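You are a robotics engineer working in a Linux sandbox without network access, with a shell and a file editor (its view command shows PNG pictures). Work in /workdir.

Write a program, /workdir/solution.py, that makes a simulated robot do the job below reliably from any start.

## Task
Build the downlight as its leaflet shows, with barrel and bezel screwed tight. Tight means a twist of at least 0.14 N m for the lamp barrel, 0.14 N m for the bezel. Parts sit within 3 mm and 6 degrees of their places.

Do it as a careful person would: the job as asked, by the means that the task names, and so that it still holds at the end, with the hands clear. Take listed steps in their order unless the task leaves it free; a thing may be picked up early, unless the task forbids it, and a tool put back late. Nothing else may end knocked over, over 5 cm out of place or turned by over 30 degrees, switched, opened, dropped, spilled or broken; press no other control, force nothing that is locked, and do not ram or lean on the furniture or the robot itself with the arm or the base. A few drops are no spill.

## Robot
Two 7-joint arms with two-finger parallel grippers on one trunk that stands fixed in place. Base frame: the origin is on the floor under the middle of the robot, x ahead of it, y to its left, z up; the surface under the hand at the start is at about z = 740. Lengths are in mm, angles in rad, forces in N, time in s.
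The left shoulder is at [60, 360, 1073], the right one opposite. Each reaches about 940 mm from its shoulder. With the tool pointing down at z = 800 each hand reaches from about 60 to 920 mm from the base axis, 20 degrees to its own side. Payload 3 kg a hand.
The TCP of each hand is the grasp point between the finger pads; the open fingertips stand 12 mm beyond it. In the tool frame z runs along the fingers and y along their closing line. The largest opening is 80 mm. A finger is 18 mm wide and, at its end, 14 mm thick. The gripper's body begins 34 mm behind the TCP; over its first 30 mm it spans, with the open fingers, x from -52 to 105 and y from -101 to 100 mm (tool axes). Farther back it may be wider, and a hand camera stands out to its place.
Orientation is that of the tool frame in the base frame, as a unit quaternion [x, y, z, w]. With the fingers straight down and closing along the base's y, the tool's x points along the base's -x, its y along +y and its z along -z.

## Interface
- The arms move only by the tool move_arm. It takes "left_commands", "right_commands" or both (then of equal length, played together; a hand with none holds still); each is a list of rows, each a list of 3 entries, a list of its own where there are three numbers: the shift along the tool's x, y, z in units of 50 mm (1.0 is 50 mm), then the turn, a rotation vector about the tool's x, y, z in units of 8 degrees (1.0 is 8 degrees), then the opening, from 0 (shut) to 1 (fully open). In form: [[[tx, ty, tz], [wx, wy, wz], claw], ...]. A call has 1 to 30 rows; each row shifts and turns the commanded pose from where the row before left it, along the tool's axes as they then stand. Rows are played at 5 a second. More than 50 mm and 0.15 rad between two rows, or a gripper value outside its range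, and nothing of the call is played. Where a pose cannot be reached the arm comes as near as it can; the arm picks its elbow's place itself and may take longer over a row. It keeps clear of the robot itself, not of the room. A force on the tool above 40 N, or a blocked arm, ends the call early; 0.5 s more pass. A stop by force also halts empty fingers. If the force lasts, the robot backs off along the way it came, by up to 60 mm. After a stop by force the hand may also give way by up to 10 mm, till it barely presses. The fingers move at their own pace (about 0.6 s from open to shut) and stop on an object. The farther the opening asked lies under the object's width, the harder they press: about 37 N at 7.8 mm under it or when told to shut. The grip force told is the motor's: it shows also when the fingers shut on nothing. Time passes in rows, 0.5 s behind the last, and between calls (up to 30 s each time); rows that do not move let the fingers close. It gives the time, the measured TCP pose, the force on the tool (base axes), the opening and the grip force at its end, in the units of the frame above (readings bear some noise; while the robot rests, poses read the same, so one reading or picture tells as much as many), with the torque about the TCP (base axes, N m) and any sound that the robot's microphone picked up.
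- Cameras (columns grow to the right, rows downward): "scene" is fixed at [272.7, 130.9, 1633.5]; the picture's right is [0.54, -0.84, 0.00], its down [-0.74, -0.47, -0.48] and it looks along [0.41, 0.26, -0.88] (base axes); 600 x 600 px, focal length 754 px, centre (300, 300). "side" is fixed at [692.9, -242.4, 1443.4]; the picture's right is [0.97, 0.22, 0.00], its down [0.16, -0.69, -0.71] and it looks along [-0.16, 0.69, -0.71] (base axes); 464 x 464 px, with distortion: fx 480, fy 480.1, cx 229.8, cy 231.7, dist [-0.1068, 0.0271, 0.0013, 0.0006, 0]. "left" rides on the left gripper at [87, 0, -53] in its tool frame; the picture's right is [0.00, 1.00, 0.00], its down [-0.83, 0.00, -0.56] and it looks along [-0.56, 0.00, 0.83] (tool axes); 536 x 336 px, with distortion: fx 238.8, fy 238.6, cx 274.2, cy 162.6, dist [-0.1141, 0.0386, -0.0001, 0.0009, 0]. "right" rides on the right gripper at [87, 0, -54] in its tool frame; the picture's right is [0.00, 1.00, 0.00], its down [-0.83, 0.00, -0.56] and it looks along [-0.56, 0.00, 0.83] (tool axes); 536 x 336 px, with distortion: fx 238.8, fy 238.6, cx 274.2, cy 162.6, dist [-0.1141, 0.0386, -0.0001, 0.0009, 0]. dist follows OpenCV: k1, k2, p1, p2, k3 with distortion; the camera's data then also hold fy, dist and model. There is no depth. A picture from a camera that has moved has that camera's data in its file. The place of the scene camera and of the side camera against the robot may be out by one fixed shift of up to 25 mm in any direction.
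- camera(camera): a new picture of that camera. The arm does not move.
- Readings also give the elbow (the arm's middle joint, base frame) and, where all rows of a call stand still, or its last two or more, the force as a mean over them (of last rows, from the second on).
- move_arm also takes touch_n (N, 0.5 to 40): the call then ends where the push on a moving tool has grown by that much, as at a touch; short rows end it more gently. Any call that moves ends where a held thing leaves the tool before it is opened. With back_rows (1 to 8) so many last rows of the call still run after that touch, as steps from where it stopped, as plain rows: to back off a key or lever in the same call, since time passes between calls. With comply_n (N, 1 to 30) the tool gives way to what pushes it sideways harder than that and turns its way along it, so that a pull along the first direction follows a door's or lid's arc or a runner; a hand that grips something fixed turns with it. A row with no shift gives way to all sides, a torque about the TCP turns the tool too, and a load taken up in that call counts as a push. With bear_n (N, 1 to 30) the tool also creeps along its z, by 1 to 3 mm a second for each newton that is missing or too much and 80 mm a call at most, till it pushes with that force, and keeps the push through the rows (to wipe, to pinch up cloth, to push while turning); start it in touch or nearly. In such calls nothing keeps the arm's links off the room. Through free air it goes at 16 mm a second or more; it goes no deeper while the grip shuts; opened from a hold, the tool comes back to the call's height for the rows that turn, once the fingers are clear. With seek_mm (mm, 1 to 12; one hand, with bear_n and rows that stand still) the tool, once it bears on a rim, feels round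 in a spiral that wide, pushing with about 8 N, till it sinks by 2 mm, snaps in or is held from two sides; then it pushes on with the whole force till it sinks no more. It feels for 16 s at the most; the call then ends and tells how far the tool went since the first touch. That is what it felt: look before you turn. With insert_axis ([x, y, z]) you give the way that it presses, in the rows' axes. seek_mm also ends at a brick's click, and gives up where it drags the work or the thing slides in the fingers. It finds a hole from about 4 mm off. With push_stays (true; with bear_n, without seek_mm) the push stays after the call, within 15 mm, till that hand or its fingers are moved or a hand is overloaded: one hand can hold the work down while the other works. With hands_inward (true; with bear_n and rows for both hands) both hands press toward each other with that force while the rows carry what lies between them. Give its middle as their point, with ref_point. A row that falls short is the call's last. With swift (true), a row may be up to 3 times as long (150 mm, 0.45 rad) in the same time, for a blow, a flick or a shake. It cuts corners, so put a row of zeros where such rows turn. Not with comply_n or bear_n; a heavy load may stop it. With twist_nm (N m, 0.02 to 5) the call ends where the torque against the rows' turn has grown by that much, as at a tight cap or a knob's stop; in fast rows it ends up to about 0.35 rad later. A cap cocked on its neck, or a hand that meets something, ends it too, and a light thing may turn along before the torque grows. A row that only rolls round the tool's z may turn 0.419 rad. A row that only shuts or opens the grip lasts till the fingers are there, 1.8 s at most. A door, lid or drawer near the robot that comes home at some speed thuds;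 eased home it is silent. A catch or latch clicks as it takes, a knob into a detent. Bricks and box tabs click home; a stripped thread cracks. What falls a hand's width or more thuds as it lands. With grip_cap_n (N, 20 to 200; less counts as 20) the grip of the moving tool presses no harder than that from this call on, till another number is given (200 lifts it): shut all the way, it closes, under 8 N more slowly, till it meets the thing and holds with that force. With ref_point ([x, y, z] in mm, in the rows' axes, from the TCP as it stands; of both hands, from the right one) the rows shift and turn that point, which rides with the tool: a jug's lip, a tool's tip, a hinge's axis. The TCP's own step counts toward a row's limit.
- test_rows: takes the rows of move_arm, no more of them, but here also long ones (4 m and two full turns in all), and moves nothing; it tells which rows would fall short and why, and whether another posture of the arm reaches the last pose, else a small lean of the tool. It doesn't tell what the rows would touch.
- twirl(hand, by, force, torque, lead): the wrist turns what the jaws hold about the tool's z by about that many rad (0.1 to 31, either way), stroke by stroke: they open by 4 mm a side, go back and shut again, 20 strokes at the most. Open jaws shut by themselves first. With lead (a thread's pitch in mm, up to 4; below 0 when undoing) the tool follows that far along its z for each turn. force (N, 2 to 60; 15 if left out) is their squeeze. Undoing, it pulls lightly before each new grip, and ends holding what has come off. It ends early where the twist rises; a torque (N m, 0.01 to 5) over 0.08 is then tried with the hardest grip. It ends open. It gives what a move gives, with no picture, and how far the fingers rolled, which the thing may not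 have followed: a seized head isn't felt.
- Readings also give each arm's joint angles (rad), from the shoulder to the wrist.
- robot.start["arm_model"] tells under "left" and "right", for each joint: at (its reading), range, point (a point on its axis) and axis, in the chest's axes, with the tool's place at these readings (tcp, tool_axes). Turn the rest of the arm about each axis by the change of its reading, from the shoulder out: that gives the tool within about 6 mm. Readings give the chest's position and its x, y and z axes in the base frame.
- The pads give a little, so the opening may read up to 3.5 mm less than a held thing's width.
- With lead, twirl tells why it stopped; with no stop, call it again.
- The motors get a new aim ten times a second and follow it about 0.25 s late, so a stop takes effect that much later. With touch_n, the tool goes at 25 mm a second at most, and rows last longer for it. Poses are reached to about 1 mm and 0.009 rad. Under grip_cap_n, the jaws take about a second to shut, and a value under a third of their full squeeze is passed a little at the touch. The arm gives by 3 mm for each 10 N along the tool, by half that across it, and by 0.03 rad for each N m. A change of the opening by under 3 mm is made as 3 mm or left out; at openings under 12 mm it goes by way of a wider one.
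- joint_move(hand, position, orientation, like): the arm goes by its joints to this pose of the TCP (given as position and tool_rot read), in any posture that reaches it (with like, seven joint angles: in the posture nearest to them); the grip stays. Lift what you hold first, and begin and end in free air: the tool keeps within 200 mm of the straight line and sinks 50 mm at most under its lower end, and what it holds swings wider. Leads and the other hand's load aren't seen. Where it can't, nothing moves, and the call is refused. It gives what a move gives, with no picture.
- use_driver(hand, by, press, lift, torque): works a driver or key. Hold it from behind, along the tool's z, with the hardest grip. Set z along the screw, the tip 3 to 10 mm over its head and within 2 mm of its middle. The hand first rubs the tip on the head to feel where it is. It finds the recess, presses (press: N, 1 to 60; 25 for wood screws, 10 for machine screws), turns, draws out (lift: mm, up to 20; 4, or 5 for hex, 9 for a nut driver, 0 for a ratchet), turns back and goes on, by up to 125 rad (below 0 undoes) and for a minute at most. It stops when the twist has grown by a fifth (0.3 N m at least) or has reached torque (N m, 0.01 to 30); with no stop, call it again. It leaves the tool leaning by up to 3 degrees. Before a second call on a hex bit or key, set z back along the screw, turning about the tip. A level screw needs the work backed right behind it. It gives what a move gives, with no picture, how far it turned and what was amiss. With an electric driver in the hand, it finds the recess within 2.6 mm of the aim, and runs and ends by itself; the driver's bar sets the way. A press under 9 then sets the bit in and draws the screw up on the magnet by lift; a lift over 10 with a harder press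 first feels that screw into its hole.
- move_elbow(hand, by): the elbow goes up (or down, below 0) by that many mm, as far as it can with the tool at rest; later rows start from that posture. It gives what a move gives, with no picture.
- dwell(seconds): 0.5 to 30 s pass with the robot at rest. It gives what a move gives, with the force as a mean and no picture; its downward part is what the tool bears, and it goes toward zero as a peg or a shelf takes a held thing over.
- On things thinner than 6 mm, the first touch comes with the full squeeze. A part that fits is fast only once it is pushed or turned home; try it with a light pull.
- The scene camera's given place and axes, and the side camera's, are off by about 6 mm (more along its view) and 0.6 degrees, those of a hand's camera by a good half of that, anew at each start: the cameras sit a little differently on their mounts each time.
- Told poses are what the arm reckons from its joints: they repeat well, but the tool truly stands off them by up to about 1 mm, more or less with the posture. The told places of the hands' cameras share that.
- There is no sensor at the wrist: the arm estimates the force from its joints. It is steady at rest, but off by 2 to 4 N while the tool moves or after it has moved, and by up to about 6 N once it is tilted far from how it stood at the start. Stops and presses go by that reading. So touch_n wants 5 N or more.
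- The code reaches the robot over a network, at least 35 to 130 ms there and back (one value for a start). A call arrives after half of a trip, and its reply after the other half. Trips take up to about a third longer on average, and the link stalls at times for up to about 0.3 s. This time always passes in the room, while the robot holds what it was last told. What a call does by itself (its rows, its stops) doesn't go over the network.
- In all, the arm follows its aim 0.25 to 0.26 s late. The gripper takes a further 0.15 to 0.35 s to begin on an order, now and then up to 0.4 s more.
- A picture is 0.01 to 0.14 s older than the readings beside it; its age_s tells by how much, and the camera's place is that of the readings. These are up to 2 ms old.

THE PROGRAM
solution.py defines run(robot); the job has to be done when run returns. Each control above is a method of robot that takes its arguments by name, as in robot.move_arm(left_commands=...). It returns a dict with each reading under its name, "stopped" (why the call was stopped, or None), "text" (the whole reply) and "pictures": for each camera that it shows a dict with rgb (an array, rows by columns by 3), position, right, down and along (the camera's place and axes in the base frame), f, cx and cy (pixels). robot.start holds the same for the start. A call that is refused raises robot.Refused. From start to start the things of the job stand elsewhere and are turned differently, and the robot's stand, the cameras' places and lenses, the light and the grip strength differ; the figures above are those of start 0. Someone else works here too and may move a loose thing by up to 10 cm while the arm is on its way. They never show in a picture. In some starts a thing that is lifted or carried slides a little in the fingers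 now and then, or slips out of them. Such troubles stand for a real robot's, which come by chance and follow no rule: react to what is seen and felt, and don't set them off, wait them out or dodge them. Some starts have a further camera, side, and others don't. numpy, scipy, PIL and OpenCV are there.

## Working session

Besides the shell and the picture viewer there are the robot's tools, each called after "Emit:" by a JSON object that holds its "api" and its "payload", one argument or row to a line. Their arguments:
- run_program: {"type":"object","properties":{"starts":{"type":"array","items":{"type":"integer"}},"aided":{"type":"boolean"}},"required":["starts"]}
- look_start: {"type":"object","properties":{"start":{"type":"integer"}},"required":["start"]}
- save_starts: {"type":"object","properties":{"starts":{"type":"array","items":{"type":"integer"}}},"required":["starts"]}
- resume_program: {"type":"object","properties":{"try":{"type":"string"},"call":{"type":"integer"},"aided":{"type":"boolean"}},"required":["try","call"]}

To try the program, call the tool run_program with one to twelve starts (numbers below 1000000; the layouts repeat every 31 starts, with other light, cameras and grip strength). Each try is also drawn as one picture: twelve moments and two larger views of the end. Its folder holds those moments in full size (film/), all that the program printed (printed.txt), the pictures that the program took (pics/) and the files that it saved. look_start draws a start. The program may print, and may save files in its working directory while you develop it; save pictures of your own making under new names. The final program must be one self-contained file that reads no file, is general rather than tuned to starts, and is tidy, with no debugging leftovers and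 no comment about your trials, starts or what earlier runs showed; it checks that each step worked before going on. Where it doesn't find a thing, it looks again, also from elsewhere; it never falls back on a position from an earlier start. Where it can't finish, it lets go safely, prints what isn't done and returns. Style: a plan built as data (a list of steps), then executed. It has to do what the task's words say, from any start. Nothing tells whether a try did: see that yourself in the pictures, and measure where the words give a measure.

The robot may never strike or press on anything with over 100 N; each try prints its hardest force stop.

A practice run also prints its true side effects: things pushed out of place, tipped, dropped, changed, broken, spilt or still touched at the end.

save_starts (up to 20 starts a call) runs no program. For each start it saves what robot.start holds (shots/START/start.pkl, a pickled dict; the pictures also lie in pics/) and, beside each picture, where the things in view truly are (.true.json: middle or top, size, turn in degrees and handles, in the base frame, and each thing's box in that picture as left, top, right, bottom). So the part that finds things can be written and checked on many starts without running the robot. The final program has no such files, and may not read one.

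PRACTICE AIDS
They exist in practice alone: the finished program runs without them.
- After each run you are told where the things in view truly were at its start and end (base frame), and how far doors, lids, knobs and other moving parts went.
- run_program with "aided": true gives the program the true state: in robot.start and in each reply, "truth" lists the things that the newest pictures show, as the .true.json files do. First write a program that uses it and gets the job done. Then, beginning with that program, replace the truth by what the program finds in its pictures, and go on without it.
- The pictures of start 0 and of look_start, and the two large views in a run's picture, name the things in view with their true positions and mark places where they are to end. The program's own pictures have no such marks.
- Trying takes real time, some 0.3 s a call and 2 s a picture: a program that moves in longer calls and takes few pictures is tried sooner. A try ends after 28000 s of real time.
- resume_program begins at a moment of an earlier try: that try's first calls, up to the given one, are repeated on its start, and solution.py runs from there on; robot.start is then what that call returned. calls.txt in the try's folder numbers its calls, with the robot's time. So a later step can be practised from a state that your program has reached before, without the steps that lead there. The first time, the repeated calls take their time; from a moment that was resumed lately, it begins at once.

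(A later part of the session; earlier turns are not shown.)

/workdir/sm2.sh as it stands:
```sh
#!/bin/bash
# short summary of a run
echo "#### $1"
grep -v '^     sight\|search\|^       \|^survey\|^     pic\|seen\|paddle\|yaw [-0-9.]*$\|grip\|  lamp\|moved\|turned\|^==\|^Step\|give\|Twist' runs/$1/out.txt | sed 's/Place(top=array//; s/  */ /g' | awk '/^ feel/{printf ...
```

Emit:
{"api": "run_program", "payload": {
  "starts": [106,103,24],
  "aided": true
}}

```text
start 106: the program ran to its end; ended at 736 s after 616 calls; force stops 0; side effects: none; picture: runs/043_start106/film.png
truly, at the start (base frame, mm): heat sink middle [668.0, 124.0, 763.0], turned -10.0 degrees; led module middle [555.0, 152.0, 744.0], turned 72.0 degrees; spring clip middle [683.0, 380.0, 754.0], turned -117.0 degrees; spring clip middle [718.0, 448.0, 754.0], turned 63.0 degrees; reflector middle [547.0, 221.0, 750.0], turned 72.0 degrees; frosted lens middle [587.0, 43.0, 746.0], turned -17.0 degrees; lamp barrel middle [689.0, 269.0, 757.0], turned -148.0 degrees; bezel middle [508.0, 314.0, 750.0], turned 3.0 degrees; green plug middle [592.0, -22.0, 746.0], turned 90.0 degrees; yellow plug middle [644.0, -22.0, 746.0], turned 90.0 degrees; red plug middle [540.0, -22.0, 746.0], turned 90.0 degrees; blue plug middle [488.0, -22.0, 746.0], turned 90.0 degrees; clip holder middle [700.0, 414.0, 748.0], turned -117.0 degrees; wiring chart middle [1007.0, -215.0, 933.0], turned -90.0 degrees
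truly, at the end (base frame, mm): heat sink middle [655.0, 193.0, 763.0], turned -7.0 degrees; led module middle [555.0, 152.0, 744.0], turned 72.0 degrees; spring clip middle [609.0, 198.0, 762.0], turned 173.0 degrees; spring clip middle [701.0, 188.0, 762.0], turned -7.0 degrees; reflector middle [605.0, 234.0, 750.0], turned -131.0 degrees; frosted lens middle [587.0, 43.0, 746.0], turned -17.0 degrees; lamp barrel middle [583.0, 383.0, 757.0], turned 168.0 degrees; bezel middle [508.0, 314.0, 750.0], turned 3.0 degrees; clip holder middle [700.0, 414.0, 748.0], turned -117.0 degrees; downlight leaflet middle [908.0, 279.0, 873.0], turned -87.0 degrees; green plug middle [592.0, -22.0, 746.0], turned 90.0 degrees; yellow plug middle [644.0, -22.0, 746.0], turned 90.0 degrees; red plug middle [540.0, -22.0, 746.0], turned 90.0 degrees; blue plug middle [488.0, -22.0, 746.0], turned 90.0 degrees
Stopped: the reflector is out of reach. Not done: reflector.

start 103: the program ran to its end; ended at 1024 s after 841 calls; force stops 0; side effects: none; picture: runs/043_start103/film.png
truly, at the start (base frame, mm): heat sink middle [497.0, 58.0, 763.0], turned 55.0 degrees; led module middle [544.0, 311.0, 744.0], turned -106.0 degrees; spring clip middle [620.0, 335.0, 754.0], turned -100.0 degrees; spring clip middle [634.0, 411.0, 754.0], turned 80.0 degrees; reflector middle [410.0, 251.0, 750.0], turned 79.0 degrees; frosted lens middle [376.0, 466.0, 746.0], turned 139.0 degrees; lamp barrel middle [625.0, 500.0, 757.0], turned -176.0 degrees; bezel middle [564.0, 206.0, 750.0], turned 66.0 degrees; blue plug middle [388.0, -22.0, 746.0], turned 90.0 degrees; red plug middle [440.0, -22.0, 746.0], turned 90.0 degrees; clip holder middle [627.0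, 373.0, 748.0], turned -100.0 degrees; green plug middle [492.0, -22.0, 746.0], turned 90.0 degrees; yellow plug middle [544.0, -22.0, 746.0], turned 90.0 degrees
truly, at the end (base frame, mm): heat sink middle [442.0, 144.0, 763.0], turned -31.0 degrees; led module middle [544.0, 311.0, 744.0], turned -106.0 degrees; spring clip middle [402.0, 168.0, 762.0], turned 149.0 degrees; spring clip middle [482.0, 120.0, 762.0], turned -31.0 degrees; reflector middle [657.0, 197.0, 750.0], turned 164.0 degrees; frosted lens middle [376.0, 466.0, 746.0], turned 139.0 degrees; lamp barrel middle [430.0, 357.0, 757.0], turned 117.0 degrees; bezel middle [564.0, 206.0, 750.0], turned 66.0 degrees; downlight leaflet middle [857.0, 273.0, 873.0], turned -81.0 degrees; clip holder middle [628.0, 373.0, 748.0], turned -100.0 degrees; yellow plug middle [544.0, -22.0, 746.0], turned 90.0 degrees; green plug middle [492.0, -22.0, 746.0], turned 90.0 degrees; red plug middle [440.0, -22.0, 746.0], turned 90.0 degrees; blue plug middle [388.0, -22.0, 746.0], turned 90.0 degrees; brown mailer left inner wall middle [493.0, -577.0, 741.0], turned to 0.0 degrees (shut 90.0, open 0.0); socket lid middle [672.0, -555.0, 794.0], turned to -0.0 degrees (shut 0.0, open 115.0)
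truly, parts that move: brown mailer left inner wall turns from 90 (shut) to 0 (open) degrees: 0 at the start, 0 to 0 on the way, 0 at the end; socket lid turns from 0 (shut) to 115 (open) degrees: -0 at the start, -0 to -0 on the way, -0 at the end

start 24: the program ran to its end; ended at 989 s after 824 calls; force stops 0; side effects: none; picture: runs/043_start24/film.png
truly, at the start (base frame, mm): heat sink middle [567.0, 479.0, 763.0], turned 126.0 degrees; led module middle [477.0, 433.0, 744.0], turned 34.0 degrees; spring clip middle [672.0, 373.0, 754.0], turned -97.0 degrees; spring clip middle [681.0, 449.0, 754.0], turned 83.0 degrees; reflector middle [562.0, 354.0, 750.0], turned -144.0 degrees; frosted lens middle [513.0, 228.0, 746.0], turned 157.0 degrees; lamp barrel middle [629.0, 186.0, 757.0], turned 101.0 degrees; bezel middle [683.0, 282.0, 750.0], turned -151.0 degrees; red plug middle [490.0, 28.0, 746.0], turned 90.0 degrees; blue plug middle [438.0, 28.0, 746.0], turned 90.0 degrees; green plug middle [542.0, 28.0, 746.0], turned 90.0 degrees; yellow plug middle [594.0, 28.0, 746.0], turned 90.0 degrees
truly, at the end (base frame, mm): heat sink middle [464.0, 311.0, 763.0], turned 58.0 degrees; led module middle [477.0, 433.0, 744.0], turned 34.0 degrees; spring clip middle [439.0, 272.0, 762.0], turned -122.0 degrees; spring clip middle [488.0, 350.0, 762.0], turned 58.0 degrees; reflector middle [581.0, 430.0, 750.0], turned 6.0 degrees; frosted lens middle [513.0, 228.0, 746.0], turned 157.0 degrees; lamp barrel middle [602.0, 203.0, 757.0], turned -153.0 degrees; bezel middle [683.0, 282.0, 750.0], turned -151.0 degrees; clip holder middle [676.0, 411.0, 748.0], turned -97.0 degrees; downlight leaflet middle [875.0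, 282.0, 873.0], turned -96.0 degrees; brown mailer left inner wall middle [543.0, -527.0, 741.0], turned to 0.0 degrees (shut 90.0, open 0.0); brown mailer left wall top middle [543.0, -564.0, 741.0], turned to 0.0 degrees (shut 90.0, open 0.0); socket lid middle [722.0, -505.0, 794.0], turned to -0.0 degrees (shut 0.0, open 115.0)
truly, parts that move: socket lid turns from 0 (shut) to 115 (open) degrees: -0 at the start, -0 to -0 on the way, -0 at the end; brown mailer left inner wall turns from 90 (shut) to 0 (open) degrees: 0 at the start, 0 to 0 on the way, 0 at the end; brown mailer left wall top turns from 90 (shut) to 0 (open) degrees: 0 at the start, 0 to 0 on the way, 0 at the end
```

```bash
cd /workdir && for s in 106 103 24; do ./sm2.sh 043_start$s | grep -v 'lies\|upright?' | cut -c1-170; done; tail -32 runs/043_start106/out.txt | grep -v 'sight\|search' | cut -c1-330
```

```text
#### 043_start106
room 544.0 815.8928571428571 428.0
mount heat sink [-3.18 -1.55 1.15 -0.38 0.13 -0.07] [ 0.99 0.22 -0.33] 6 [0.14 0.14]
 Looking again: the heat sink is not where it was.
mount heat sink [-3.31 -0.12 1.56 -0.04 0.13 0.02] [ 0.9 0.15 -0.22] 6 [0.14 0.2 0.13 0.71 0.15 0.87]
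site [-18.0, -30.0, 10.0, -8.0, 6.0, 5.0] (array([655.89, 174. , 780. ]), 120) 20.0

take first clip [63. 10. -0.5] put {0.0,0.0:-0.2}BLIND first clip
BLIND first clip
 Looking again: the first clip does not sit in its pocket.

take second clip [63. 0. -0.5] put {0.0,0.0:9.9}{-0.9,0.0:9.8}{0.9,0.0:-0.1}BLIND second clip
BLIND second clip
 Looking again: the second clip does not sit in its pocket.

take barrel [45. 0. -0.5] lay down [585.89 379. 740. ] [-45. 0. -0.5]
 stray 0.79 [583.89 378. 754. ]
examined barrel ([586.01, 377.92, 774. ]), yaw=135.52751239143785, lie=Lie(height=0, tilt=0, roll=90))
BY ENDS barrel
seize barrel 0 [45.53 0. -0.5 ] 34 24
 Looking again: the barrel is not between the fingers.
 stray 0.79 [586.89 378. 754. ]
examined barrel ([586.26, 377.16, 774. ]), yaw=136.67900303694702, lie=Lie(height=0, tilt=0, roll=90))
seize barrel 0 [-43.32 0. -0.5 ] 47.7 24
lay down [585.89 379. 740. ] [-45. 0. -0.5]
examined barrel ([585.39, 379.78, 774. ]), yaw=-8.335918268948824, lie=Lie(height=0, tilt=0, roll=180))
seize barrel 0 [ 0. 0. -0.5] 47.7 17.0
lay down [585.89 379. 740. ] [-45. 0. -0.5]
examined barrel ([582.97, 382.85, 774. ]), yaw=0.0, lie=Lie(height=20, tilt=0, roll=0))
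RIGHTED barrel ([582.97, 382.85, 774. ]), yaw=0.0, lie=Lie(height=20, tilt=0, roll=0))

take reflector [-45. 0. -0.5] lay down [485.89 204. 740. ] [-135. 0. -0.5]
 stray 0.61 [499.89 195. 754. ]
examined reflector ([498.35, 197.5 , 760. ]), yaw=43.272530061753386, lie=Lie(height=0, tilt=0, roll=90))
BY ENDS reflector
seize reflector 0 [-46.73 0. -0.5 ] 20 20
lay down [610.89 279. 740. ] [-90. 0. -0.5]
examined reflector ([643.94, 200.31, 760. ]), yaw=132.3091903476077, lie=Lie(height=0, tilt=0, roll=90))
Stopped: the reflector is out of reach. Not done: reflector.

#### 043_start103
room 544.0 762.6720990873533 328.0
mount heat sink [ 3.88 2.02 -0.96 0.18 0.36 -0.47] [ 0.47 0.81 -0.37] 6 [0.34 0.49 0.28 0.28 0.22 0.34]
site [-36.0, -23.0, -25.0, -21.0, -21.0, -33.0] (array([442.67, 144. , 780. ]), 150) 20.0

take heat sink [ 0. 0. -0.5] 
take first clip [80. 0. -0.5] put {0.0,0.0:-0.4}BLIND first clip
BLIND first clip
 Looking again: the first clip does not sit in its pocket.

take second clip [79. 0. -0.5] put {0.0,0.0:-0.0}BLIND second clip
BLIND second clip
 Looking again: the second clip does not sit in its pocket.

take barrel [90. 20. -0.5]  Looking again: the barrel is not where it was.
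 travel gap 14.7 None [670.9 325.11 955.2 -60. -25. -0.5 ]

take barrel [90. 20. -0.5]  travel gap 11.7 None [624.36 500.97 879. 90. 20. -0.5 ]
lay down [432.67 354. 740. ] [-45. 20. -0.5]
 stray 0.73 [428.67 348. 754. ]
examined barrel ([427.4 , 349.88, 774. ]), yaw=135.2750132422117, lie=Lie(height=0, tilt=0, roll=90))
BY ENDS barrel
seize barrel 0 [45.28 0. -0.5 ] 34 24
lay down [432.67 354. 740. ] [45. 0. -0.5]
examined barrel ([433.98, 353.03, 774. ]), yaw=135.49645147892272, lie=Lie(height=0, tilt=0, roll=90))
seize barrel 0 [-44.5 0. -0.5] 47.7 24
lay down [432.67 354. 740. ] [-45. 0. -0.5]
examined barrel ([431.34, 356.77, 774. ]), yaw=6.440259066398451, lie=Lie(height=0, tilt=0, roll=180))
seize barrel 0 [ 0. 0. -0.5] 47.7 17.0
lay down [432.67 354. 740. ] [-30. 0. -0.5]
 Looking again: the barrel slips out of the fingers.
 STOP move_arm stopped in row 1 (left hand): the held thing left the tool; the commanded pose is now the measured one time_s: 573.2 left_position: [432.2, 354.3, 802.0] l
 stray 0.74 [434.67 348. 754. ]
examined barrel ([433.73, 347.77, 774. ]), yaw=149.4356476352669, lie=Lie(height=0, tilt=0, roll=90))
seize barrel 0 [-30.56 0. -0.5 ] 47.7 24
lay down [432.67 354. 740. ] [-30. 0. -0.5]
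examined barrel ([429.73, 357.08, 774. ]), yaw=0.0, lie=Lie(height=20, tilt=0, roll=0))
RIGHTED barrel ([429.73, 357.08, 774. ]), yaw=0.0, lie=Lie(height=20, tilt=0, roll=0))

take reflector [-45. 0. -0.5] lay down [657.67 204. 740. ] [75. 0. -0.5]
 stray 0.52 [653.67 201. 754. ]
examined reflector ([653.55, 201.75, 760. ]), yaw=77.63291917576623, lie=Lie(height=0, tilt=0, roll=90))
BY ENDS reflector
seize reflector 0 [-12.37 0. -0.5 ] 20 20
lay down [457.67 254. 740. ] [-75. 0. -0.5]
examined reflector ([464.73, 255.28, 760. ]), yaw=192.56264780462124, lie=Lie(height=0, tilt=0, roll=90))
seize reflector 0 [ 12.56 -20. -0.5 ] 38.9 20
lay down [657.67 204. 740. ] [ 75. -20. -0.5]
examined reflector ([660.29, 201.68, 760. ]), yaw=6.166707788881615, lie=Lie(height=0, tilt=0, roll=180))
seize reflector 0 [ 0. 0. -0.5] 38.9 13.5
lay down [657.67 204. 740. ] [75. 0. -0.5]
examined reflector ([656.3 , 198.73, 760. ]), yaw=0.0, lie=Lie(height=20, tilt=0, roll=0))
RIGHTED reflector ([656.3 , 198.73, 760. ]), yaw=0.0, lie=Lie(height=20, tilt=0, roll=0))
The downlight is built.

#### 043_start24
room 592.0 783.0403556771546 376.0
mount heat sink [-2.18 -1.3 -0.66 -0.2 0.36 -0.26] [-0.14 -0.68 0.04] 6 [0.21 0.16 0.25 0.2 0.21 0.27]
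site [-32.0, -32.0, -32.0, -32.0, -32.0, -32.0] (array([463.04, 312. , 780. ]), 60) 17.67856135806275

take heat sink [60. 0. -0.5] 
take first clip [82. 0. -0.5] put {0.0,0.0:0.3}BLIND first clip
BLIND first clip
 Looking again: the first clip does not sit in its pocket.

take second clip [84. 0. -0.5] put {0.0,0.0:10.9}{-0.9,0.0:9.7}{0.9,0.0:-0.2}BLIND second clip
BLIND second clip
 Looking again: the second clip does not sit in its pocket.

take barrel [ 0. 0. -0.5] lay down [603.04 202. 740. ] [-90. 0. -0.5]
 stray 0.75 [602.04 204. 754. ]
examined barrel ([603.2 , 201.93, 774. ]), yaw=90.20163574206073, lie=Lie(height=0, tilt=0, roll=90))
BY ENDS barrel
seize barrel 0 [ 0.2 0. -0.5] 34 24
 Looking again: the barrel is not between the fingers.
 stray 0.76 [602.04 201. 754. ]
examined barrel ([602.92, 200.11, 774. ]), yaw=90.97365578944314, lie=Lie(height=0, tilt=0, roll=90))
seize barrel 0 [-89.03 0. -0.5 ] 47.7 24
lay down [603.04 202. 740. ] [-90. 0. -0.5]
 STOP move_arm stopped in row 2 (left hand): the held thing left the tool; the commanded pose is now the measured one time_s: 441.5 left_position: [603.0, 202.6, 800.1] l
 Looking again: the barrel slips out of the fingers.
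 stray 0.76 [602.04 207. 754. ]
examined barrel ([600.46, 207.17, 774. ]), yaw=101.08179179597813, lie=Lie(height=0, tilt=0, roll=90))
seize barrel 0 [-78.92 0. -0.5 ] 47.7 24
lay down [603.04 202. 740. ] [-90. 0. -0.5]
examined barrel ([602.55, 206.08, 774. ]), yaw=23.144237283998244, lie=Lie(height=0, tilt=0, roll=180))
seize barrel 0 [ 0. 0. -0.5] 47.7 17.0
lay down [603.04 202. 740. ] [-90. 0. -0.5]
 STOP move_arm stopped in row 2 (left hand): the held thing left the tool; the commanded pose is now the measured one time_s: 625.7 left_position: [603.2, 201.7, 799.7] l
 Looking again: the barrel slips out of the fingers.
 STOP move_arm stopped in row 1 (left hand): the held thing left the tool; the commanded pose is now the measured one time_s: 626.4 left_position: [603.1, 201.7, 807.4] l
examined barrel ([633.12, 227.41, 774. ]), yaw=2.8584651056264363, lie=Lie(height=0, tilt=0, roll=180))
seize barrel 0 [15. 0. -0.5] 47.7 17.0
lay down [603.04 202. 740. ] [-90. 0. -0.5]
examined barrel ([601.7 , 203.48, 774. ]), yaw=0.0, lie=Lie(height=20, tilt=0, roll=0))
RIGHTED barrel ([601.7 , 203.48, 774. ]), yaw=0.0, lie=Lie(height=20, tilt=0, roll=0))

take reflector [ 0. 0. -0.5] lay down [578.04 427. 740. ] [-120. 0. -0.5]
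 travel gap 12.4 None [ 578.04 427. 815. -120. 28. -0.5 ]
examined reflector ([554.15, 444.84, 760. ]), yaw=58.65483907190007, lie=Lie(height=0, tilt=0, roll=90))
BY ENDS reflector
seize reflector 0 [-31.35 0. -0.5 ] 20 20
lay down [578.04 302. 740. ] [-45. 0. -0.5]
examined reflector ([573.14, 295.75, 760. ]), yaw=43.05424389818051, lie=Lie(height=0, tilt=0, roll=90))
seize reflector 0 [43.05 0. -0.5 ] 38.9 20
lay down [578.04 427. 740. ] [-120. 0. -0.5]
 travel gap 12.4 None [ 578.04 427. 815. -120. 28. -0.5 ]
examined reflector ([580.44, 430.59, 760. ]), yaw=0.0, lie=Lie(height=20, tilt=0, roll=0))
RIGHTED reflector ([580.44, 430.59, 760. ]), yaw=0.0, lie=Lie(height=20, tilt=0, roll=0))
The downlight is built.

     pic 81 call 576 ('sink', 655, 193, 763, -7, 0) ('clip', 609, 199, 762, 173, 4) ('clip', 701, 187, 762, -7, 4)
     pic 82 call 579 ('sink', 655, 193, 763, -7, 0) ('clip', 609, 199, 762, 173, 4) ('clip', 701, 187, 762, -7, 4)
   upright? 0 3 [0. 0. 0.] []
examined reflector Place(top=array([498.35, 197.5 , 760.  ]), yaw=43.272530061753386, lie=Lie(height=0, tilt=0, roll=90))
BY ENDS reflector
seize reflector 0 [-46.73   0.    -0.5 ] 20 20
   grip [ 0.65 -0.2   1.8 ] 8.6
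lay down [610.89 279.   740.  ] [-90.    0.   -0.5]
       -2.2 [0.01 0.   3.1 ] [-1.7 -0.1 -0.4]
       -1.0 [-0.19 -0.5   1.6 ] [-1.3 -0.4 -0.5]
       0.2 [ 0.21 -0.2   0.1 ] [-1.3  0.1 -0.6]
       1.4 [-0.09 -0.1  -1.1 ] [-1.3  0.   0. ]
       2.6 [ 0.11  0.   -2.2 ] [-1.4  0.1 -0.1]
       3.8 [-0.09  0.2  -3.1 ] [-1.6  0.  -0.3]
       5.0 [-0.09  0.2  -4.3 ] [-1.3  0.  -0.4]
       6.2 [-0.09  0.2  -5.5 ] [-1.   0.  -0.6]
       7.4 [-0.19  0.1  -6.8 ] [-1.  -0.1 -0.9]
       8.6 [-0.09  0.1  -7.6 ] [-0.7 -0.1 -0.8]
       9.8 [-0.09  0.1  -7.8 ] [-1.1  0.   1.9]
     pic 83 call 608 ('sink', 655, 193, 763, -7, 0) ('clip', 609, 199, 762, 173, 4) ('clip', 701, 187, 762, -7, 4) ('reflector', 567, 258, 831, -95, 87)
     pic 84 call 611 ('sink', 655, 193, 763, -7, 0) ('clip', 609, 198, 762, 173, 4) ('clip', 701, 188, 762, -7, 4)
     pic 85 call 614 ('sink', 655, 193, 763, -7, 0) ('clip', 609, 198, 762, 173, 4) ('clip', 701, 188, 762, -7, 4)
   upright? 0 3 [0. 0. 0.] []
examined reflector Place(top=array([643.94, 200.31, 760.  ]), yaw=132.3091903476077, lie=Lie(height=0, tilt=0, roll=90))
Stopped: the reflector is out of reach. Not done: reflector.
     pic 86 call 615 ('sink', 655, 193, 763, -7, 0) ('clip', 609, 198, 762, 173, 4) ('clip', 701, 188, 762, -7, 4)
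```

```bash
cd /workdir && ls && wc -l src/* && cat src/i_job.py
```

```text
__pycache__
build.sh
cal.pkl
cal028.pkl
cal2.npy
calls.py
chg.py
clips.sh
data.py
dbg.py
dbg_collect.py
e1.py
e10.py
e11.py
e12.py
e13.py
e2.py
e3.py
e4.py
e5.py
e6.py
e7.py
e8.py
e9.py
ed.py
exp_check.py
exp_drop.py
exp_flip.py
exp_over.py
exp_push.py
exp_rev.py
exp_side.py
final_041.py
flipdata.py
lay.py
layouts.txt
lg.sh
lib0.py
lint.py
mont.py
obs.pkl
pics
rect.py
replay.py
runs
shots
show.py
sights.py
slips.py
sm.sh
sm2.sh
solution.py
src
src_v1
src_v2
src_v3
src_v4
src_v5
start0
t1.py
t10.py
t11.py
t12.py
t13.py
t14.py
t15.py
t16.py
t17.py
t18.py
t19.py
t2.py
t20.py
t21.py
t22.py
t23.py
t24.py
t25.py
t26.py
t27.py
t28.py
t29.py
t3.py
t30.py
t31.py
t32.py
t33.py
t34.py
t35.py
t36.py
t37.py
t38.py
t39.py
t4.py
t40.py
t41.py
t42.py
t43.py
t44.py
t45.py
t46.py
t47.py
t48.py
t49.py
t5.py
t50.py
t51.py
t52.py
t53.py
t54.py
t55.py
t56.py
t57.py
t58.py
t59.py
t6.py
t60.py
t61.py
t62.py
t63.py
t7.py
t8.py
t9.py
vis0.py
vlib.py
  152 src/a_head.py
   85 src/b_arm.py
   89 src/c_hand.py
  177 src/d_room.py
   56 src/e_view.py
  210 src/f_find.py
  121 src/g_eye.py
  253 src/h_scout.py
  540 src/i_job.py
 1683 total


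# ---------------------------------------------------------------- the job


@dataclass(frozen=True)
class Fit:
    """How a part is held and how it goes on. Heights are those of its foot above the table."""
    part: Part
    grip: float    # the TCP above the foot
    width: float   # between the pads
    rim: float     # where it would be caught if it were off its place
    seat: float    # where it comes to rest
    play: tuple    # how far under and over its seat it may be felt to be
    crown: Part    # what the top of the lamp then looks like
    key: float = 0  # the turn after which it fits again, 0 for any


def lamp_with(name, top, edge, *rims):
    return Part(f"lamp with the {name}", 32, top, edge, rims)


SINK_FIT = Fit(SINK, 45.5, 39, 0, 0, (0, 0), SINK, 180)
CLIP_FITS = [Fit(clip, 21.5, 14.2, 18.7, 8.8, (-3, 7), SINK, 360) for clip in CLIPS]
LED_FIT = Fit(LED, 13.5, 32.9, 46, 40, (-3, 3), lamp_with("LED module", 47.5, LED.edge, 17, 6.5), 180)
BARREL_FIT = Fit(BARREL, 24, 47.7, 40, 36.5, (-2.2, 1.8), lamp_with("barrel", 70.5, BARREL.edge, 20.5, 22.5))
REFLECTOR_FIT = Fit(REFLECTOR, 26, 38.9, 66, 53, (-4, 4),
                    lamp_with("reflector", 70, Edge((drum(20, 0, -3.5),), 1), 18, 20))
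LENS_FIT = Fit(LENS, 16, 38.5, 70, 67.3, (-2.2, 1.4), lamp_with("lens", 79, Edge((drum(20, 0, -9),)), 20))
BEZEL_FIT = Fit(BEZEL, 23, 59.2, 65, 65, (-2.2, 1.3), lamp_with("bezel", 85.8, Edge((drum(29.8, 0),)), 17, 30))
PITCHES = (0, -10, 10, -20, 20, -30, 30)
TIPPING = (25, -50)   # the pitches at which a clip is gripped and let go to give it a quarter turn
ROLLING = (28, -56)   # the same for a round part
LOWEST = 13.5         # the TCP above the table with the fingertips just clear of it
FEEL = 0.9 * block(range(-3, 4), range(-2, 3), [0])   # where to try when a part is caught: forward, sideways
LIGHT_PUSH, FIRM_PUSHES = 11, (25, 27, 29, 29)        # N, for running a ring down and for tightening it
TIGHT = 0.18                                          # N m: what is asked for, and a margin
TRIES = 8


def dip(pitch):
    """How much lower the fingers' lowest corner is when they are pitched."""
    return max(0.0, 12 * np.cos(np.radians(pitch)) + 9 * abs(np.sin(np.radians(pitch))) - 12)


def approach(top, grip, pitch):
    """Two places to look at a part from, and where the TCP grips it."""
    return [top + 105 * UP, top + (45 + 1.7 * max(pitch, 0)) * UP, at_height(top, grip + dip(pitch))]


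def opening_for(width):
    return min(80, width + 18)


class Builder(Scout):
    """The steps of the job."""

    def __init__(self, robot):
        super().__init__(Hand(robot))
        self.creep = np.zeros(3)   # how the hand gives way sideways for each mm that it presses down
        self.blocked = []          # yaws at which the hand met something on its way down to the part in question

    def persist(self, action, arguments):
        """Does a step, looking the table over and starting anew whenever something is lost."""
        for attempt in range(TRIES):
            try:
                if attempt:
                    self.rise()
                    self.survey()
                return action(self, *arguments)
            except Lost as trouble:
                reason = trouble
                print(f"  Looking again: {trouble}.")
        raise Failed(reason)

    def rise(self):
        """Lifts the hand above everything on the table."""
        hand = self.hand
        hand.glide(at_height(hand.aim, max(hand.aim[2] - TABLE, 150)))
        if not hand.hold:
            hand.jaws(80)

    def withdraw(self):
        """Puts down what the hand may still hold and lifts it clear."""
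        with suppress(Lost, Failed, self.hand.robot.Refused):
            if self.hand.hold:
                self.rise()
                self.lay_down(self.hand.pitch)
        with suppress(Lost, self.hand.robot.Refused):
            self.hand.glide(at_height(self.hand.aim, 200))

    # ------------------------------------------------------------ picking up

    def ways_to(self, top, grip, width, yaws, pitches, spared):
        """The postures, the best first, in which the open fingers can come down to either side of a part."""
        yaws = [yaw for yaw in yaws if all(abs(wrap(yaw - other)) > 40 for other in self.blocked)]
        opening = opening_for(width)
        return self.pilot.postures(lambda _, pitch: approach(top, grip, pitch), yaws, pitches, opening, spared)

    def grip(self, part, point, yaw, narrowest, widest):
        """Comes down on a point and shuts the fingers."""
        hand, opening = self.hand, self.hand.opening
        hand.glide(at_height(point, hand.aim[2] - TABLE), yaw=yaw)
        aim = point - (hand.position - hand.aim)
        if not (hand.glide(aim + 2.5 * UP, touch_n=10) and hand.glide(aim, step=1)):
            self.blocked.append(hand.yaw)
            raise Lost(f"something is in the way to the {part.name}")
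        hand.jaws(0)
        print("   grip", hand.position - point, hand.width)  #DBG
        if not narrowest < hand.width < widest:
            hand.jaws(opening)
            raise Lost(f"the {part.name} is not between the fingers")
        self.blocked = []

    def lift(self, hold):
        hand = self.hand
        hand.hold, self.lifted = hold, hold.part
        del self.places[hold.part]
        self.mark()
        hand.glide(hand.aim + 20 * UP, step=10)
        hand.glide(hand.aim + 100 * UP)

    def way_to_take(self, fit):
        """A posture for picking a part up, at best one from which it can go on the lamp, and the grip's height."""
        part, place = fit.part, self.places[fit.part]
        grip = max(LOWEST, place.top[2] - TABLE + fit.grip - part.top)
        yaws, spared = (both_ways(place.yaw), (part, "holder")) if part in CLIPS else (YAWS, (part,))
        postures = self.ways_to(place.top, grip, fit.width, yaws, PITCHES, spared)
        for posture in postures:
            if self.placing(fit, place.level_pitch(*posture[:2]), place.yaw - posture[0], 0):
                return posture, grip
        return next(iter(postures), None), grip

    def take(self, fit):
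        """Picks a loose part up."""
        hand, part = self.hand, fit.part
        self.set_upright(fit)
        place, (posture, grip) = self.places[part], self.way_to_take(fit)
        if posture is None:
            raise Failed(f"the {part.name} is out of reach")
        print("take", part.name, posture)  #DBG
        hand.jaws(opening_for(fit.width))
        self.pilot.travel(approach(place.top, grip, posture[1])[0], posture)
        views = []
        for station, span in enumerate((15, 5)):
            if station:
                hand.glide(approach(place.top, grip, posture[1])[station])
            views.append(self.eye.look())
            top = self.eye.locate(views[-1:], part, place.top, span)
            if top is None:
                raise Lost(f"the {part.name} is not where it was")
            print("   seen", turned(top - place.top, -hand.yaw))  #DBG
            place.top = np.r_[top[:2], place.top[2]]
        if part is SINK:
            place.yaw = pockets_yaw(views, top, range(0, 180, 4))
        elif part is LED:
            place.yaw = holes_yaw(views[1], top)
        elif part in CLIPS and place.lie is LEVEL:
            place.yaw = clip_yaw(views, top, self.eye.table)
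        yaw = hand.yaw + (wrap(place.yaw - hand.yaw, 180) if part in CLIPS else 0)
        self.grip(part, approach(place.top, grip, posture[1])[2], yaw, fit.width - 2.5, fit.width + 2.5)
        pitch, top = place.level_pitch(hand.yaw, hand.pitch), (place.top - hand.position) @ hand.tool
        solid = block((-34, 14), (-11, 11), (-23, 6)) if part in CLIPS else drum(part.radius + 2, -8 - part.top, 2)
        hold = Hold(part, hand.width, top + turned(solid, place.yaw) @ attitude(hand.yaw, pitch), place.yaw - hand.yaw,
                    pitch, (attitude(0, pitch) @ top - part.top * UP) * [1, 0, 1])
        if part in ROUND:
            xs, ys = np.arange(-1, 1, 0.02) * (fit.width / 2 + 3), np.arange(-1, 1, 0.04) * fit.width / 4
            hold.view = self.eye.look()
            hold.face = place.top + turned(block(xs, ys, [0]), hand.yaw).reshape(len(xs), -1, 3)
        self.lift(hold)

    # ------------------------------------------------------------ what has fallen over

    def set_upright(self, fit):
        """Sees to it that a part is the right way up, and that a clip is within reach."""
        part = fit.part
        for _ in range(TRIES):
            if self.places[part].lie is None:
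                self.examine(part)
            place = self.places[part]
            if part in CLIPS and (place.lie.roll or not place.settled() or self.way_to_take(fit)[0] is None):
                self.shift_clip(fit)
            elif place.lie.roll:
                self.turn_over(fit)
            else:
                return
            self.places[part] = Place(at_height(self.hand.position, 7 if part in CLIPS else part.top), 0, None)
            self.mark()
        raise Failed(f"the {part.name} does not turn the right way up")

    def seize(self, part, ways):
        """Picks a part up in the first of the ways that there is room for. Returns its number.

        A way is a point over the grip, the grip's height and width, and the yaws and pitches that will do."""
        hand = self.hand
        for spared, number in product([(part,), (part, "holder")], range(len(ways))):
            top, grip, width, yaws, pitches = ways[number]
            for posture in self.ways_to(top, grip, width, yaws, pitches, spared)[:1]:
                print("seize", part.name, number, posture, width, grip)  #DBG
                _, over, point = approach(top, grip, posture[1])
                hand.jaws(opening_for(width))
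                self.pilot.travel(over, posture)
                self.grip(part, point, posture[0], 5, width + 6)
                self.lift(Hold(part, hand.width, block((-30, 30), (-30, 30), (-5, 30)), offset=-grip * UP))
                return number
        raise Failed(f"the {part.name} is out of reach")

    def shift_clip(self, fit):
        """Carries a clip to a free place, with a quarter turn about its length if it needs one and there is room."""
        hand, place = self.hand, self.places[fit.part]
        roll = place.lie.roll
        height = 0 if place.settled() and place.lie is not LEVEL else place.top[2] - TABLE
        by_ends = place.top + CLIP_MIDDLE * heading(place.yaw), max(LOWEST, height + 9), CLIP_LENGTH
        by_sides = place.top, max(LOWEST, height + 2), fit.width
        askew = by_ends[0], by_sides[1], CLIP_LENGTH - 4
        crosswise = both_ways(place.yaw + 90)
        legward = [yaw for yaw in crosswise if roll == 180 or abs(wrap(yaw - place.yaw - roll)) < 1]
        ways = [(*by_ends, legward, TIPPING[:1]), (*by_sides, both_ways(place.yaw), PITCHES),
                (*by_ends, crosswise, PITCHES), (*askew, YAWS[np.abs(wrap(YAWS - place.yaw, 180)) < 55], PITCHES)]
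        if self.seize(fit.part, ways) == 0:
            self.lay_down(TIPPING[1], 0)
        else:
            self.lay_down(hand.pitch, place.yaw + (-90 if roll < 0 else 90) - hand.yaw)

    def turn_over(self, fit):
        """Rolls a round part over on a free place, or only carries it there if it has to be taken by its ends."""
        part, place = fit.part, self.places[fit.part]
        if place.lie is UPSIDE_DOWN:
            # The bezel is held above its flange. Like the lens, it tips upright by itself after a quarter turn.
            grips = {BEZEL: [part.top], LENS: [LOWEST]}.get(part, [max(LOWEST, part.top / 2), part.radius])
            ways = [(place.top, grips[0], fit.width, YAWS, PITCHES)]
        else:
            grips = [part.radius]
            ways = [(place.top, grips[0], width, both_ways(place.yaw + turn), PITCHES)
                    for width, turn in ((fit.width, 0), (part.top, 90))]
        if self.seize(part, ways) == 0:
            self.roll_over(grips)
        else:
            self.lay_down(self.hand.pitch)

    def roll_over(self, grips):
        """Stands the held part on a free place and gives it a quarter turn from a new grip at each of these heights."""
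        hand, hold = self.hand, self.hand.hold
        part = hold.part
        spot, posture = self.free_place(hand.pitch, swing=ROLLING)
        yaw, _, swivel = posture
        self.set_down(spot, posture)
        for grip in grips:
            self.let_go(24)
            self.pilot.travel(at_height(spot, 75), [yaw, ROLLING[0], swivel])
            self.grip(part, at_height(spot, grip + dip(ROLLING[0])), yaw, hold.width - 3, hold.width + 3)
            hand.hold = hold
            hand.glide(at_height(spot, 60))
            self.pilot.travel(at_height(spot, 60), [yaw, ROLLING[1], swivel])
            self.lower(at_height(spot, part.radius + 9), part.radius - 2.5)
        self.let_go(24)

    # ------------------------------------------------------------ putting down

    def lower(self, target, depth):
        """Steps down through target till the hand is held up, but no more than a little past depth under it."""
        hand = self.hand
        hand.glide(target + 4 * UP, touch_n=8)
        lag = hand.position - hand.aim
        for down in np.arange(-2.2, depth + 6.5, 1.2):
            hand.glide(target - down * UP - lag)
            print("      ", round(down, 1), hand.position - target, hand.force)  #DBG
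            if hand.position[2] - target[2] + down > 1.2:
                break
        hand.glide(hand.position - lag + 0.3 * UP)

    def let_go(self, spare=12):
        hand = self.hand
        width, hand.hold = hand.hold.width, None
        hand.jaws(width + spare)
        hand.glide(hand.aim + 60 * UP)

    def set_down(self, spot, posture):
        """Lowers what the hand holds till it stands on the table."""
        height = 15 - self.hand.hold.offset[2]
        self.pilot.travel(at_height(spot, height + 70), posture)
        self.hand.glide(at_height(spot, height + 20))
        self.lower(at_height(spot, height - 5), height - LOWEST)

    def free_place(self, pitch, twist=None, swing=()):
        """A free place for what the hand holds, and a posture of this pitch for putting it there.

        With a twist, there is to be room for tipping it over with the hand turned by that much."""
        hand, room = self.hand, self.room
        spots = room.area(250, 25, 0).reshape(-1, 3)
        margin = np.minimum(room.margin(spots), room.gap(spots, room.posts) - 60)
        for spot in spots[np.argsort(apart(spots, hand.position) / 50 - margin.clip(None, 30))[:40]]:
            def stations(yaw, pitch):
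                high, _, low = approach(spot, LOWEST + 2, pitch)
                return [station + step * heading(yaw) for station in (high, low) for step in (-12, 12)]

            yaws = YAWS
            if twist is not None:
                tipping = self.pilot.postures(stations, YAWS, TIPPING[:1], opening_for(CLIP_LENGTH), sweep=(-12, 12))
                yaws = wrap(np.unique(tipping[:, 0]) - twist)
            postures = self.pilot.postures(stations, yaws, [pitch], 80, near=hand.yaw, swing=swing)
            if len(postures):
                print("lay down", spot, postures[0])  #DBG
                return spot, postures[0]
        raise Failed(f"there is no place for the {hand.hold.part.name}")

    def lay_down(self, pitch, twist=None):
        """Leaves what the hand holds on a free place. The jaws open fully, as their pads may be inside a ring."""
        self.set_down(*self.free_place(pitch, twist))
        self.let_go(80)

    def site_margin(self, spots, yaw):
        """How much room is left if the lamp stands on these spots with its pockets along yaw."""
        room = self.room
        things = [name for name in room.posts if name not in ("lamp", SINK)]
        gaps = [room.gap(spots + step * heading(yaw), things) - reach
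                for step, reach in ((-PADDLE_REACH, 34), (0, 45), (PADDLE_REACH, 34))]
        return np.min([room.margin(spots), *gaps], 0)

    def make_room(self):
        """Moves the heat sink to a free place unless it has one."""
        hand, lamp = self.hand, self.lamp
        spots, yaws = self.room.area(250, 10, SINK.top).reshape(-1, 3), (90, 60, 120, 30, 150, 0)
        margins = np.array([self.site_margin(spots, yaw).clip(None, 20) for yaw in yaws])
        merit = margins - np.abs(np.subtract(yaws, 90))[:, None] / 20 - apart(spots, lamp.top) / 50
        sites = [(spots[best % len(spots)], yaws[best // len(spots)]) for best in np.argsort(-merit.ravel())[:60]]
        enough = min(0, margins.max() - 10)
        print("site", [self.site_margin(lamp.top[None], yaw)[0].round() for yaw in yaws], sites[0], margins.max())  #DBG
        if not hand.hold:
            if max(self.site_margin(lamp.top[None], yaw)[0] for yaw in yaws) >= enough:
                self.find_lamp(0, SINK)
                if self.site_margin(lamp.top[None], lamp.yaw)[0] >= enough:
                    self.find_lamp(self.across(), SINK)
                    return
            self.places[SINK] = Place(lamp.top, lamp.yaw)
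            lamp.top, lamp.yaw = sites[0]
            self.mark()
            self.take(SINK_FIT)
        hold, self.gauged = hand.hold, np.zeros(3)
        for site in sites:
            lamp.top, lamp.yaw = site
            placing = self.placing(SINK_FIT, hold.pitch, hold.twist, hand.yaw)
            if placing:
                self.set_down(lamp.top - turned(hold.offset, placing[1][0]), placing[1])
                self.let_go()
                self.mark()
                self.find_lamp(self.across(), SINK)
                return
        self.lay_down(hand.pitch)
        raise Lost("the heat sink cannot be set in a free place as it is held")

    # ------------------------------------------------------------ putting on

    def goal(self, fit, side):
        """Where a part's top belongs, as seen from above."""
        return self.pocket(side) if fit.part in CLIPS else self.lamp.top

    def placing(self, fit, pitch, twist, near):
        """The side of the lamp and the posture for putting on a part that is turned by twist against the hand."""
        for side in [side for side in (0, 180) if side not in self.filled] if fit.part in CLIPS else [0]:
            def stations(*_):
                return [at_height(self.goal(fit, side), fit.seat + fit.grip + rise) for rise in (0, 90)]

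            yaws = YAWS
            if fit.key:
                yaws = wrap(self.lamp.yaw + side - twist, fit.key) + fit.key * np.arange(-1, 2)
                yaws = yaws[np.abs(yaws) < 200]
            for posture in self.pilot.postures(stations, yaws, [pitch], fit.width + 10, ("lamp", fit.part), near)[:1]:
                return side, posture
        return None

    def slid(self):
        """How far the held part is seen to have slid down in the fingers. For a clip that cannot be seen."""
        hold = self.hand.hold
        return slide(hold.view, self.eye.look(), hold.face) if hold.view else 0.0

    def feel_in(self, fit, side, posture):
        """Lowers the held part on its place, then on the places round it, till it goes down to its seat.

        A part that keeps going deeper than that has turned in the fingers."""
        hand, depth = self.hand, fit.rim - fit.seat
        target = at_height(self.goal(fit, side), fit.rim) - turned(hand.hold.offset, posture[0])
        print("put", fit.part.name, side, posture, hand.hold.offset, self.lamp)  #DBG
        self.pilot.travel(target + 25 * UP, posture, ("lamp",))
        headroom, sideways = (4, 2.5) if fit.part in CLIPS else (0, 1.2)
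        slid, too_deep = self.slid(), 0
        for step in sorted(FEEL, key=lambda step: np.hypot(step[0], step[1] * sideways))[:21]:
            self.lower(target + turned(step, hand.yaw) + (slid + headroom) * UP, depth + headroom)
            slid = self.slid()
            short = hand.position[2] - target[2] - slid + depth - 0.3
            print("   feel", *step[:2].round(1), round(short, 1), "short")  #DBG
            if fit.play[0] < short < fit.play[1]:
                return True
            too_deep += short <= fit.play[0]
            if too_deep == 4:
                break
            hand.glide(at_height(hand.aim, target[2] - TABLE + slid + headroom + 5))
        return False

    def set_in(self, fit):
        """Takes the held part to the lamp and leaves it in its place."""
        hand, hold = self.hand, self.hand.hold
        placing = self.placing(fit, hold.pitch, hold.twist, hand.yaw)
        if placing:
            self.find_lamp(placing[1][0], self.crown)
            placing = self.placing(fit, hold.pitch, hold.twist, hand.yaw)
        self.offered = fit.part
        if not (placing and self.feel_in(fit, *placing)):
            self.rise()
            self.lay_down(hand.pitch)
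            raise Lost(f"the {fit.part.name} does not go on as it is held")
        self.let_go()

    def put_on(self, fit):
        """Fetches a part, sets it on the lamp and checks that it sits there."""
        if fit.part in self.places:
            self.take(fit)
        if self.hand.hold:
            self.set_in(fit)
        views = self.find_lamp(self.across(), fit.crown)
        if fit.part in self.missing_clips():
            seen = {side: self.eye.locate(views, fit.part, self.pocket(side), 12) for side in (0, 180)}
            print("   paddles", [None if seen[side] is None else turned(seen[side] - self.pocket(side), -self.lamp.yaw - side) for side in seen])  #DBG
            self.filled = [side for side, paddle in seen.items() if paddle is not None and self.sits(paddle)]
            self.mark()
            if fit.part in self.missing_clips():
                raise Lost(f"the {fit.part.name} does not sit in its pocket")
        self.to_fit.remove(fit.part)

    # ------------------------------------------------------------ screwing

    def stroke(self, push, turns):
        """Presses the fingertips on the lamp's top and turns clockwise in steps.

        Returns the mean torque, or None if the hand was stopped."""
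        hand, touch = self.hand, self.lamp.top + TIP * UP
        hand.glide(touch + 15 * UP, touch + 3 * UP)
        lag, rest = hand.position - hand.aim, hand.force[2]
        depth, torques = 0.3 * push, []
        for turn in (0, 0, *turns):
            if not hand.glide(touch - lag + depth * (self.creep - UP), yaw=hand.yaw - turn, step=4):
                hand.glide(hand.aim + 30 * UP)
                return None
            print("      ", turn, round(depth, 1), hand.position - touch, hand.force, hand.torque)  #DBG
            if turn:
                torques.append(hand.torque)
                self.creep -= 0.5 * (hand.position - touch) * [1, 1, 0] / depth
            depth = np.clip(depth + 0.3 * (push + rest - hand.force[2]), 2, 18)
        give, height = (hand.position - lag - hand.aim)[2], hand.position[2] - TIP - TABLE + 0.3
        print("   give", round(give, 1))  #DBG
        hand.glide(hand.position - lag + UP, step=4)
        hand.glide(hand.aim + 30 * UP)
        if give < 1:
            raise Lost("the fingers find nothing to press on")
        self.crown = replace(self.crown, top=height)
        self.lamp.top = at_height(self.lamp.top, height)
        return np.mean(torques)

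    def idle_torque(self):
        """What the torque reads while the hand turns clockwise in free air."""
        hand, torques = self.hand, []
        for _ in range(10):
            hand.glide(hand.aim, yaw=hand.yaw - 5)
            torques.append(hand.torque)
        return np.mean(torques)

    def screw(self, radius, seat):
        """Screws down the ring of this radius on top of the lamp, whose top then is at the height seat."""
        hand, lamp = self.hand, self.lamp
        hand.jaws(2 * radius - 14)

        def stations(yaw, _):
            return [lamp.top + TIP * UP, self.lookout(yaw)]

        posture = self.pilot.best(stations, YAWS, [0], hand.opening, ("lamp",), 60, (0, 60, 120))
        print("screw", posture)  #DBG
        self.watch(posture)
        self.run_down(posture, seat)
        self.tighten(posture)
        self.mark()

    def run_down(self, posture, seat):
        """Turns the ring under a light push till it is down and the lamp turns along."""
        for _ in range(20):
            self.stroke(LIGHT_PUSH, [30] * (4 if self.crown.top > seat + 0.8 else 2))
            print("stroke", round(self.crown.top, 2))  #DBG
            if self.watch(posture) > 25 and self.crown.top < seat + 2:
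                return
        raise Failed("the ring does not screw down")

    def tighten(self, posture):
        """Turns the ring under a firm push till the twist is felt to be enough.

        Only the table's friction holds the lamp, and that grows with the push. So the thread has borne a firm twist
        too when the lamp turns along under a firm push."""
        turned_along = False
        for push in FIRM_PUSHES:
            idle = self.idle_torque()
            self.pilot.travel(self.lamp.top + 40 * UP, posture, ("lamp",))
            torque = self.stroke(push, [5] * 10)
            turn = self.watch(posture)
            print("tighten", push, torque and round(torque - idle, 3), round(idle, 3), round(turn), self.crown.top)  #DBG
            if torque is not None:
                print(f"  Twist of {torque - idle:.2f} N m under a push of {push} N.")
                if torque - idle > TIGHT:
                    return
                turned_along |= turn > 20
        if not turned_along:
            raise Failed("the ring does not get tight")


PLAN = [
    ("look the table over", Builder.explore),
    ("calibrate the hand's camera", Builder.calibrate),
    ("give the heat sink room", Builder.make_room),
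    ("put the first clip in", Builder.put_on, CLIP_FITS[0]),
    ("put the second clip in", Builder.put_on, CLIP_FITS[1]),
    ("set the LED module on its pins", Builder.put_on, LED_FIT),
    ("set the barrel on", Builder.put_on, BARREL_FIT),
    ("screw the barrel tight", Builder.screw, 21.4, 66),
    ("put the reflector in", Builder.put_on, REFLECTOR_FIT),
    ("lay the lens on", Builder.put_on, LENS_FIT),
    ("set the bezel on", Builder.put_on, BEZEL_FIT),
    ("screw the bezel tight", Builder.screw, 25, 81.3),
]


def run(robot):
    builder = Builder(robot)
    for number, (words, action, *arguments) in enumerate(PLAN):
        print(f"Step {number + 1}: {words}.")
        try:
            builder.persist(action, arguments)
        except (Failed, robot.Refused) as trouble:
            print(f"Stopped: {trouble}. Not done: {'; '.join(step[0] for step in PLAN[number:])}.")
            builder.eye.look()  #DBG
            break
    else:
        print("The downlight is built.")
    builder.withdraw()
```

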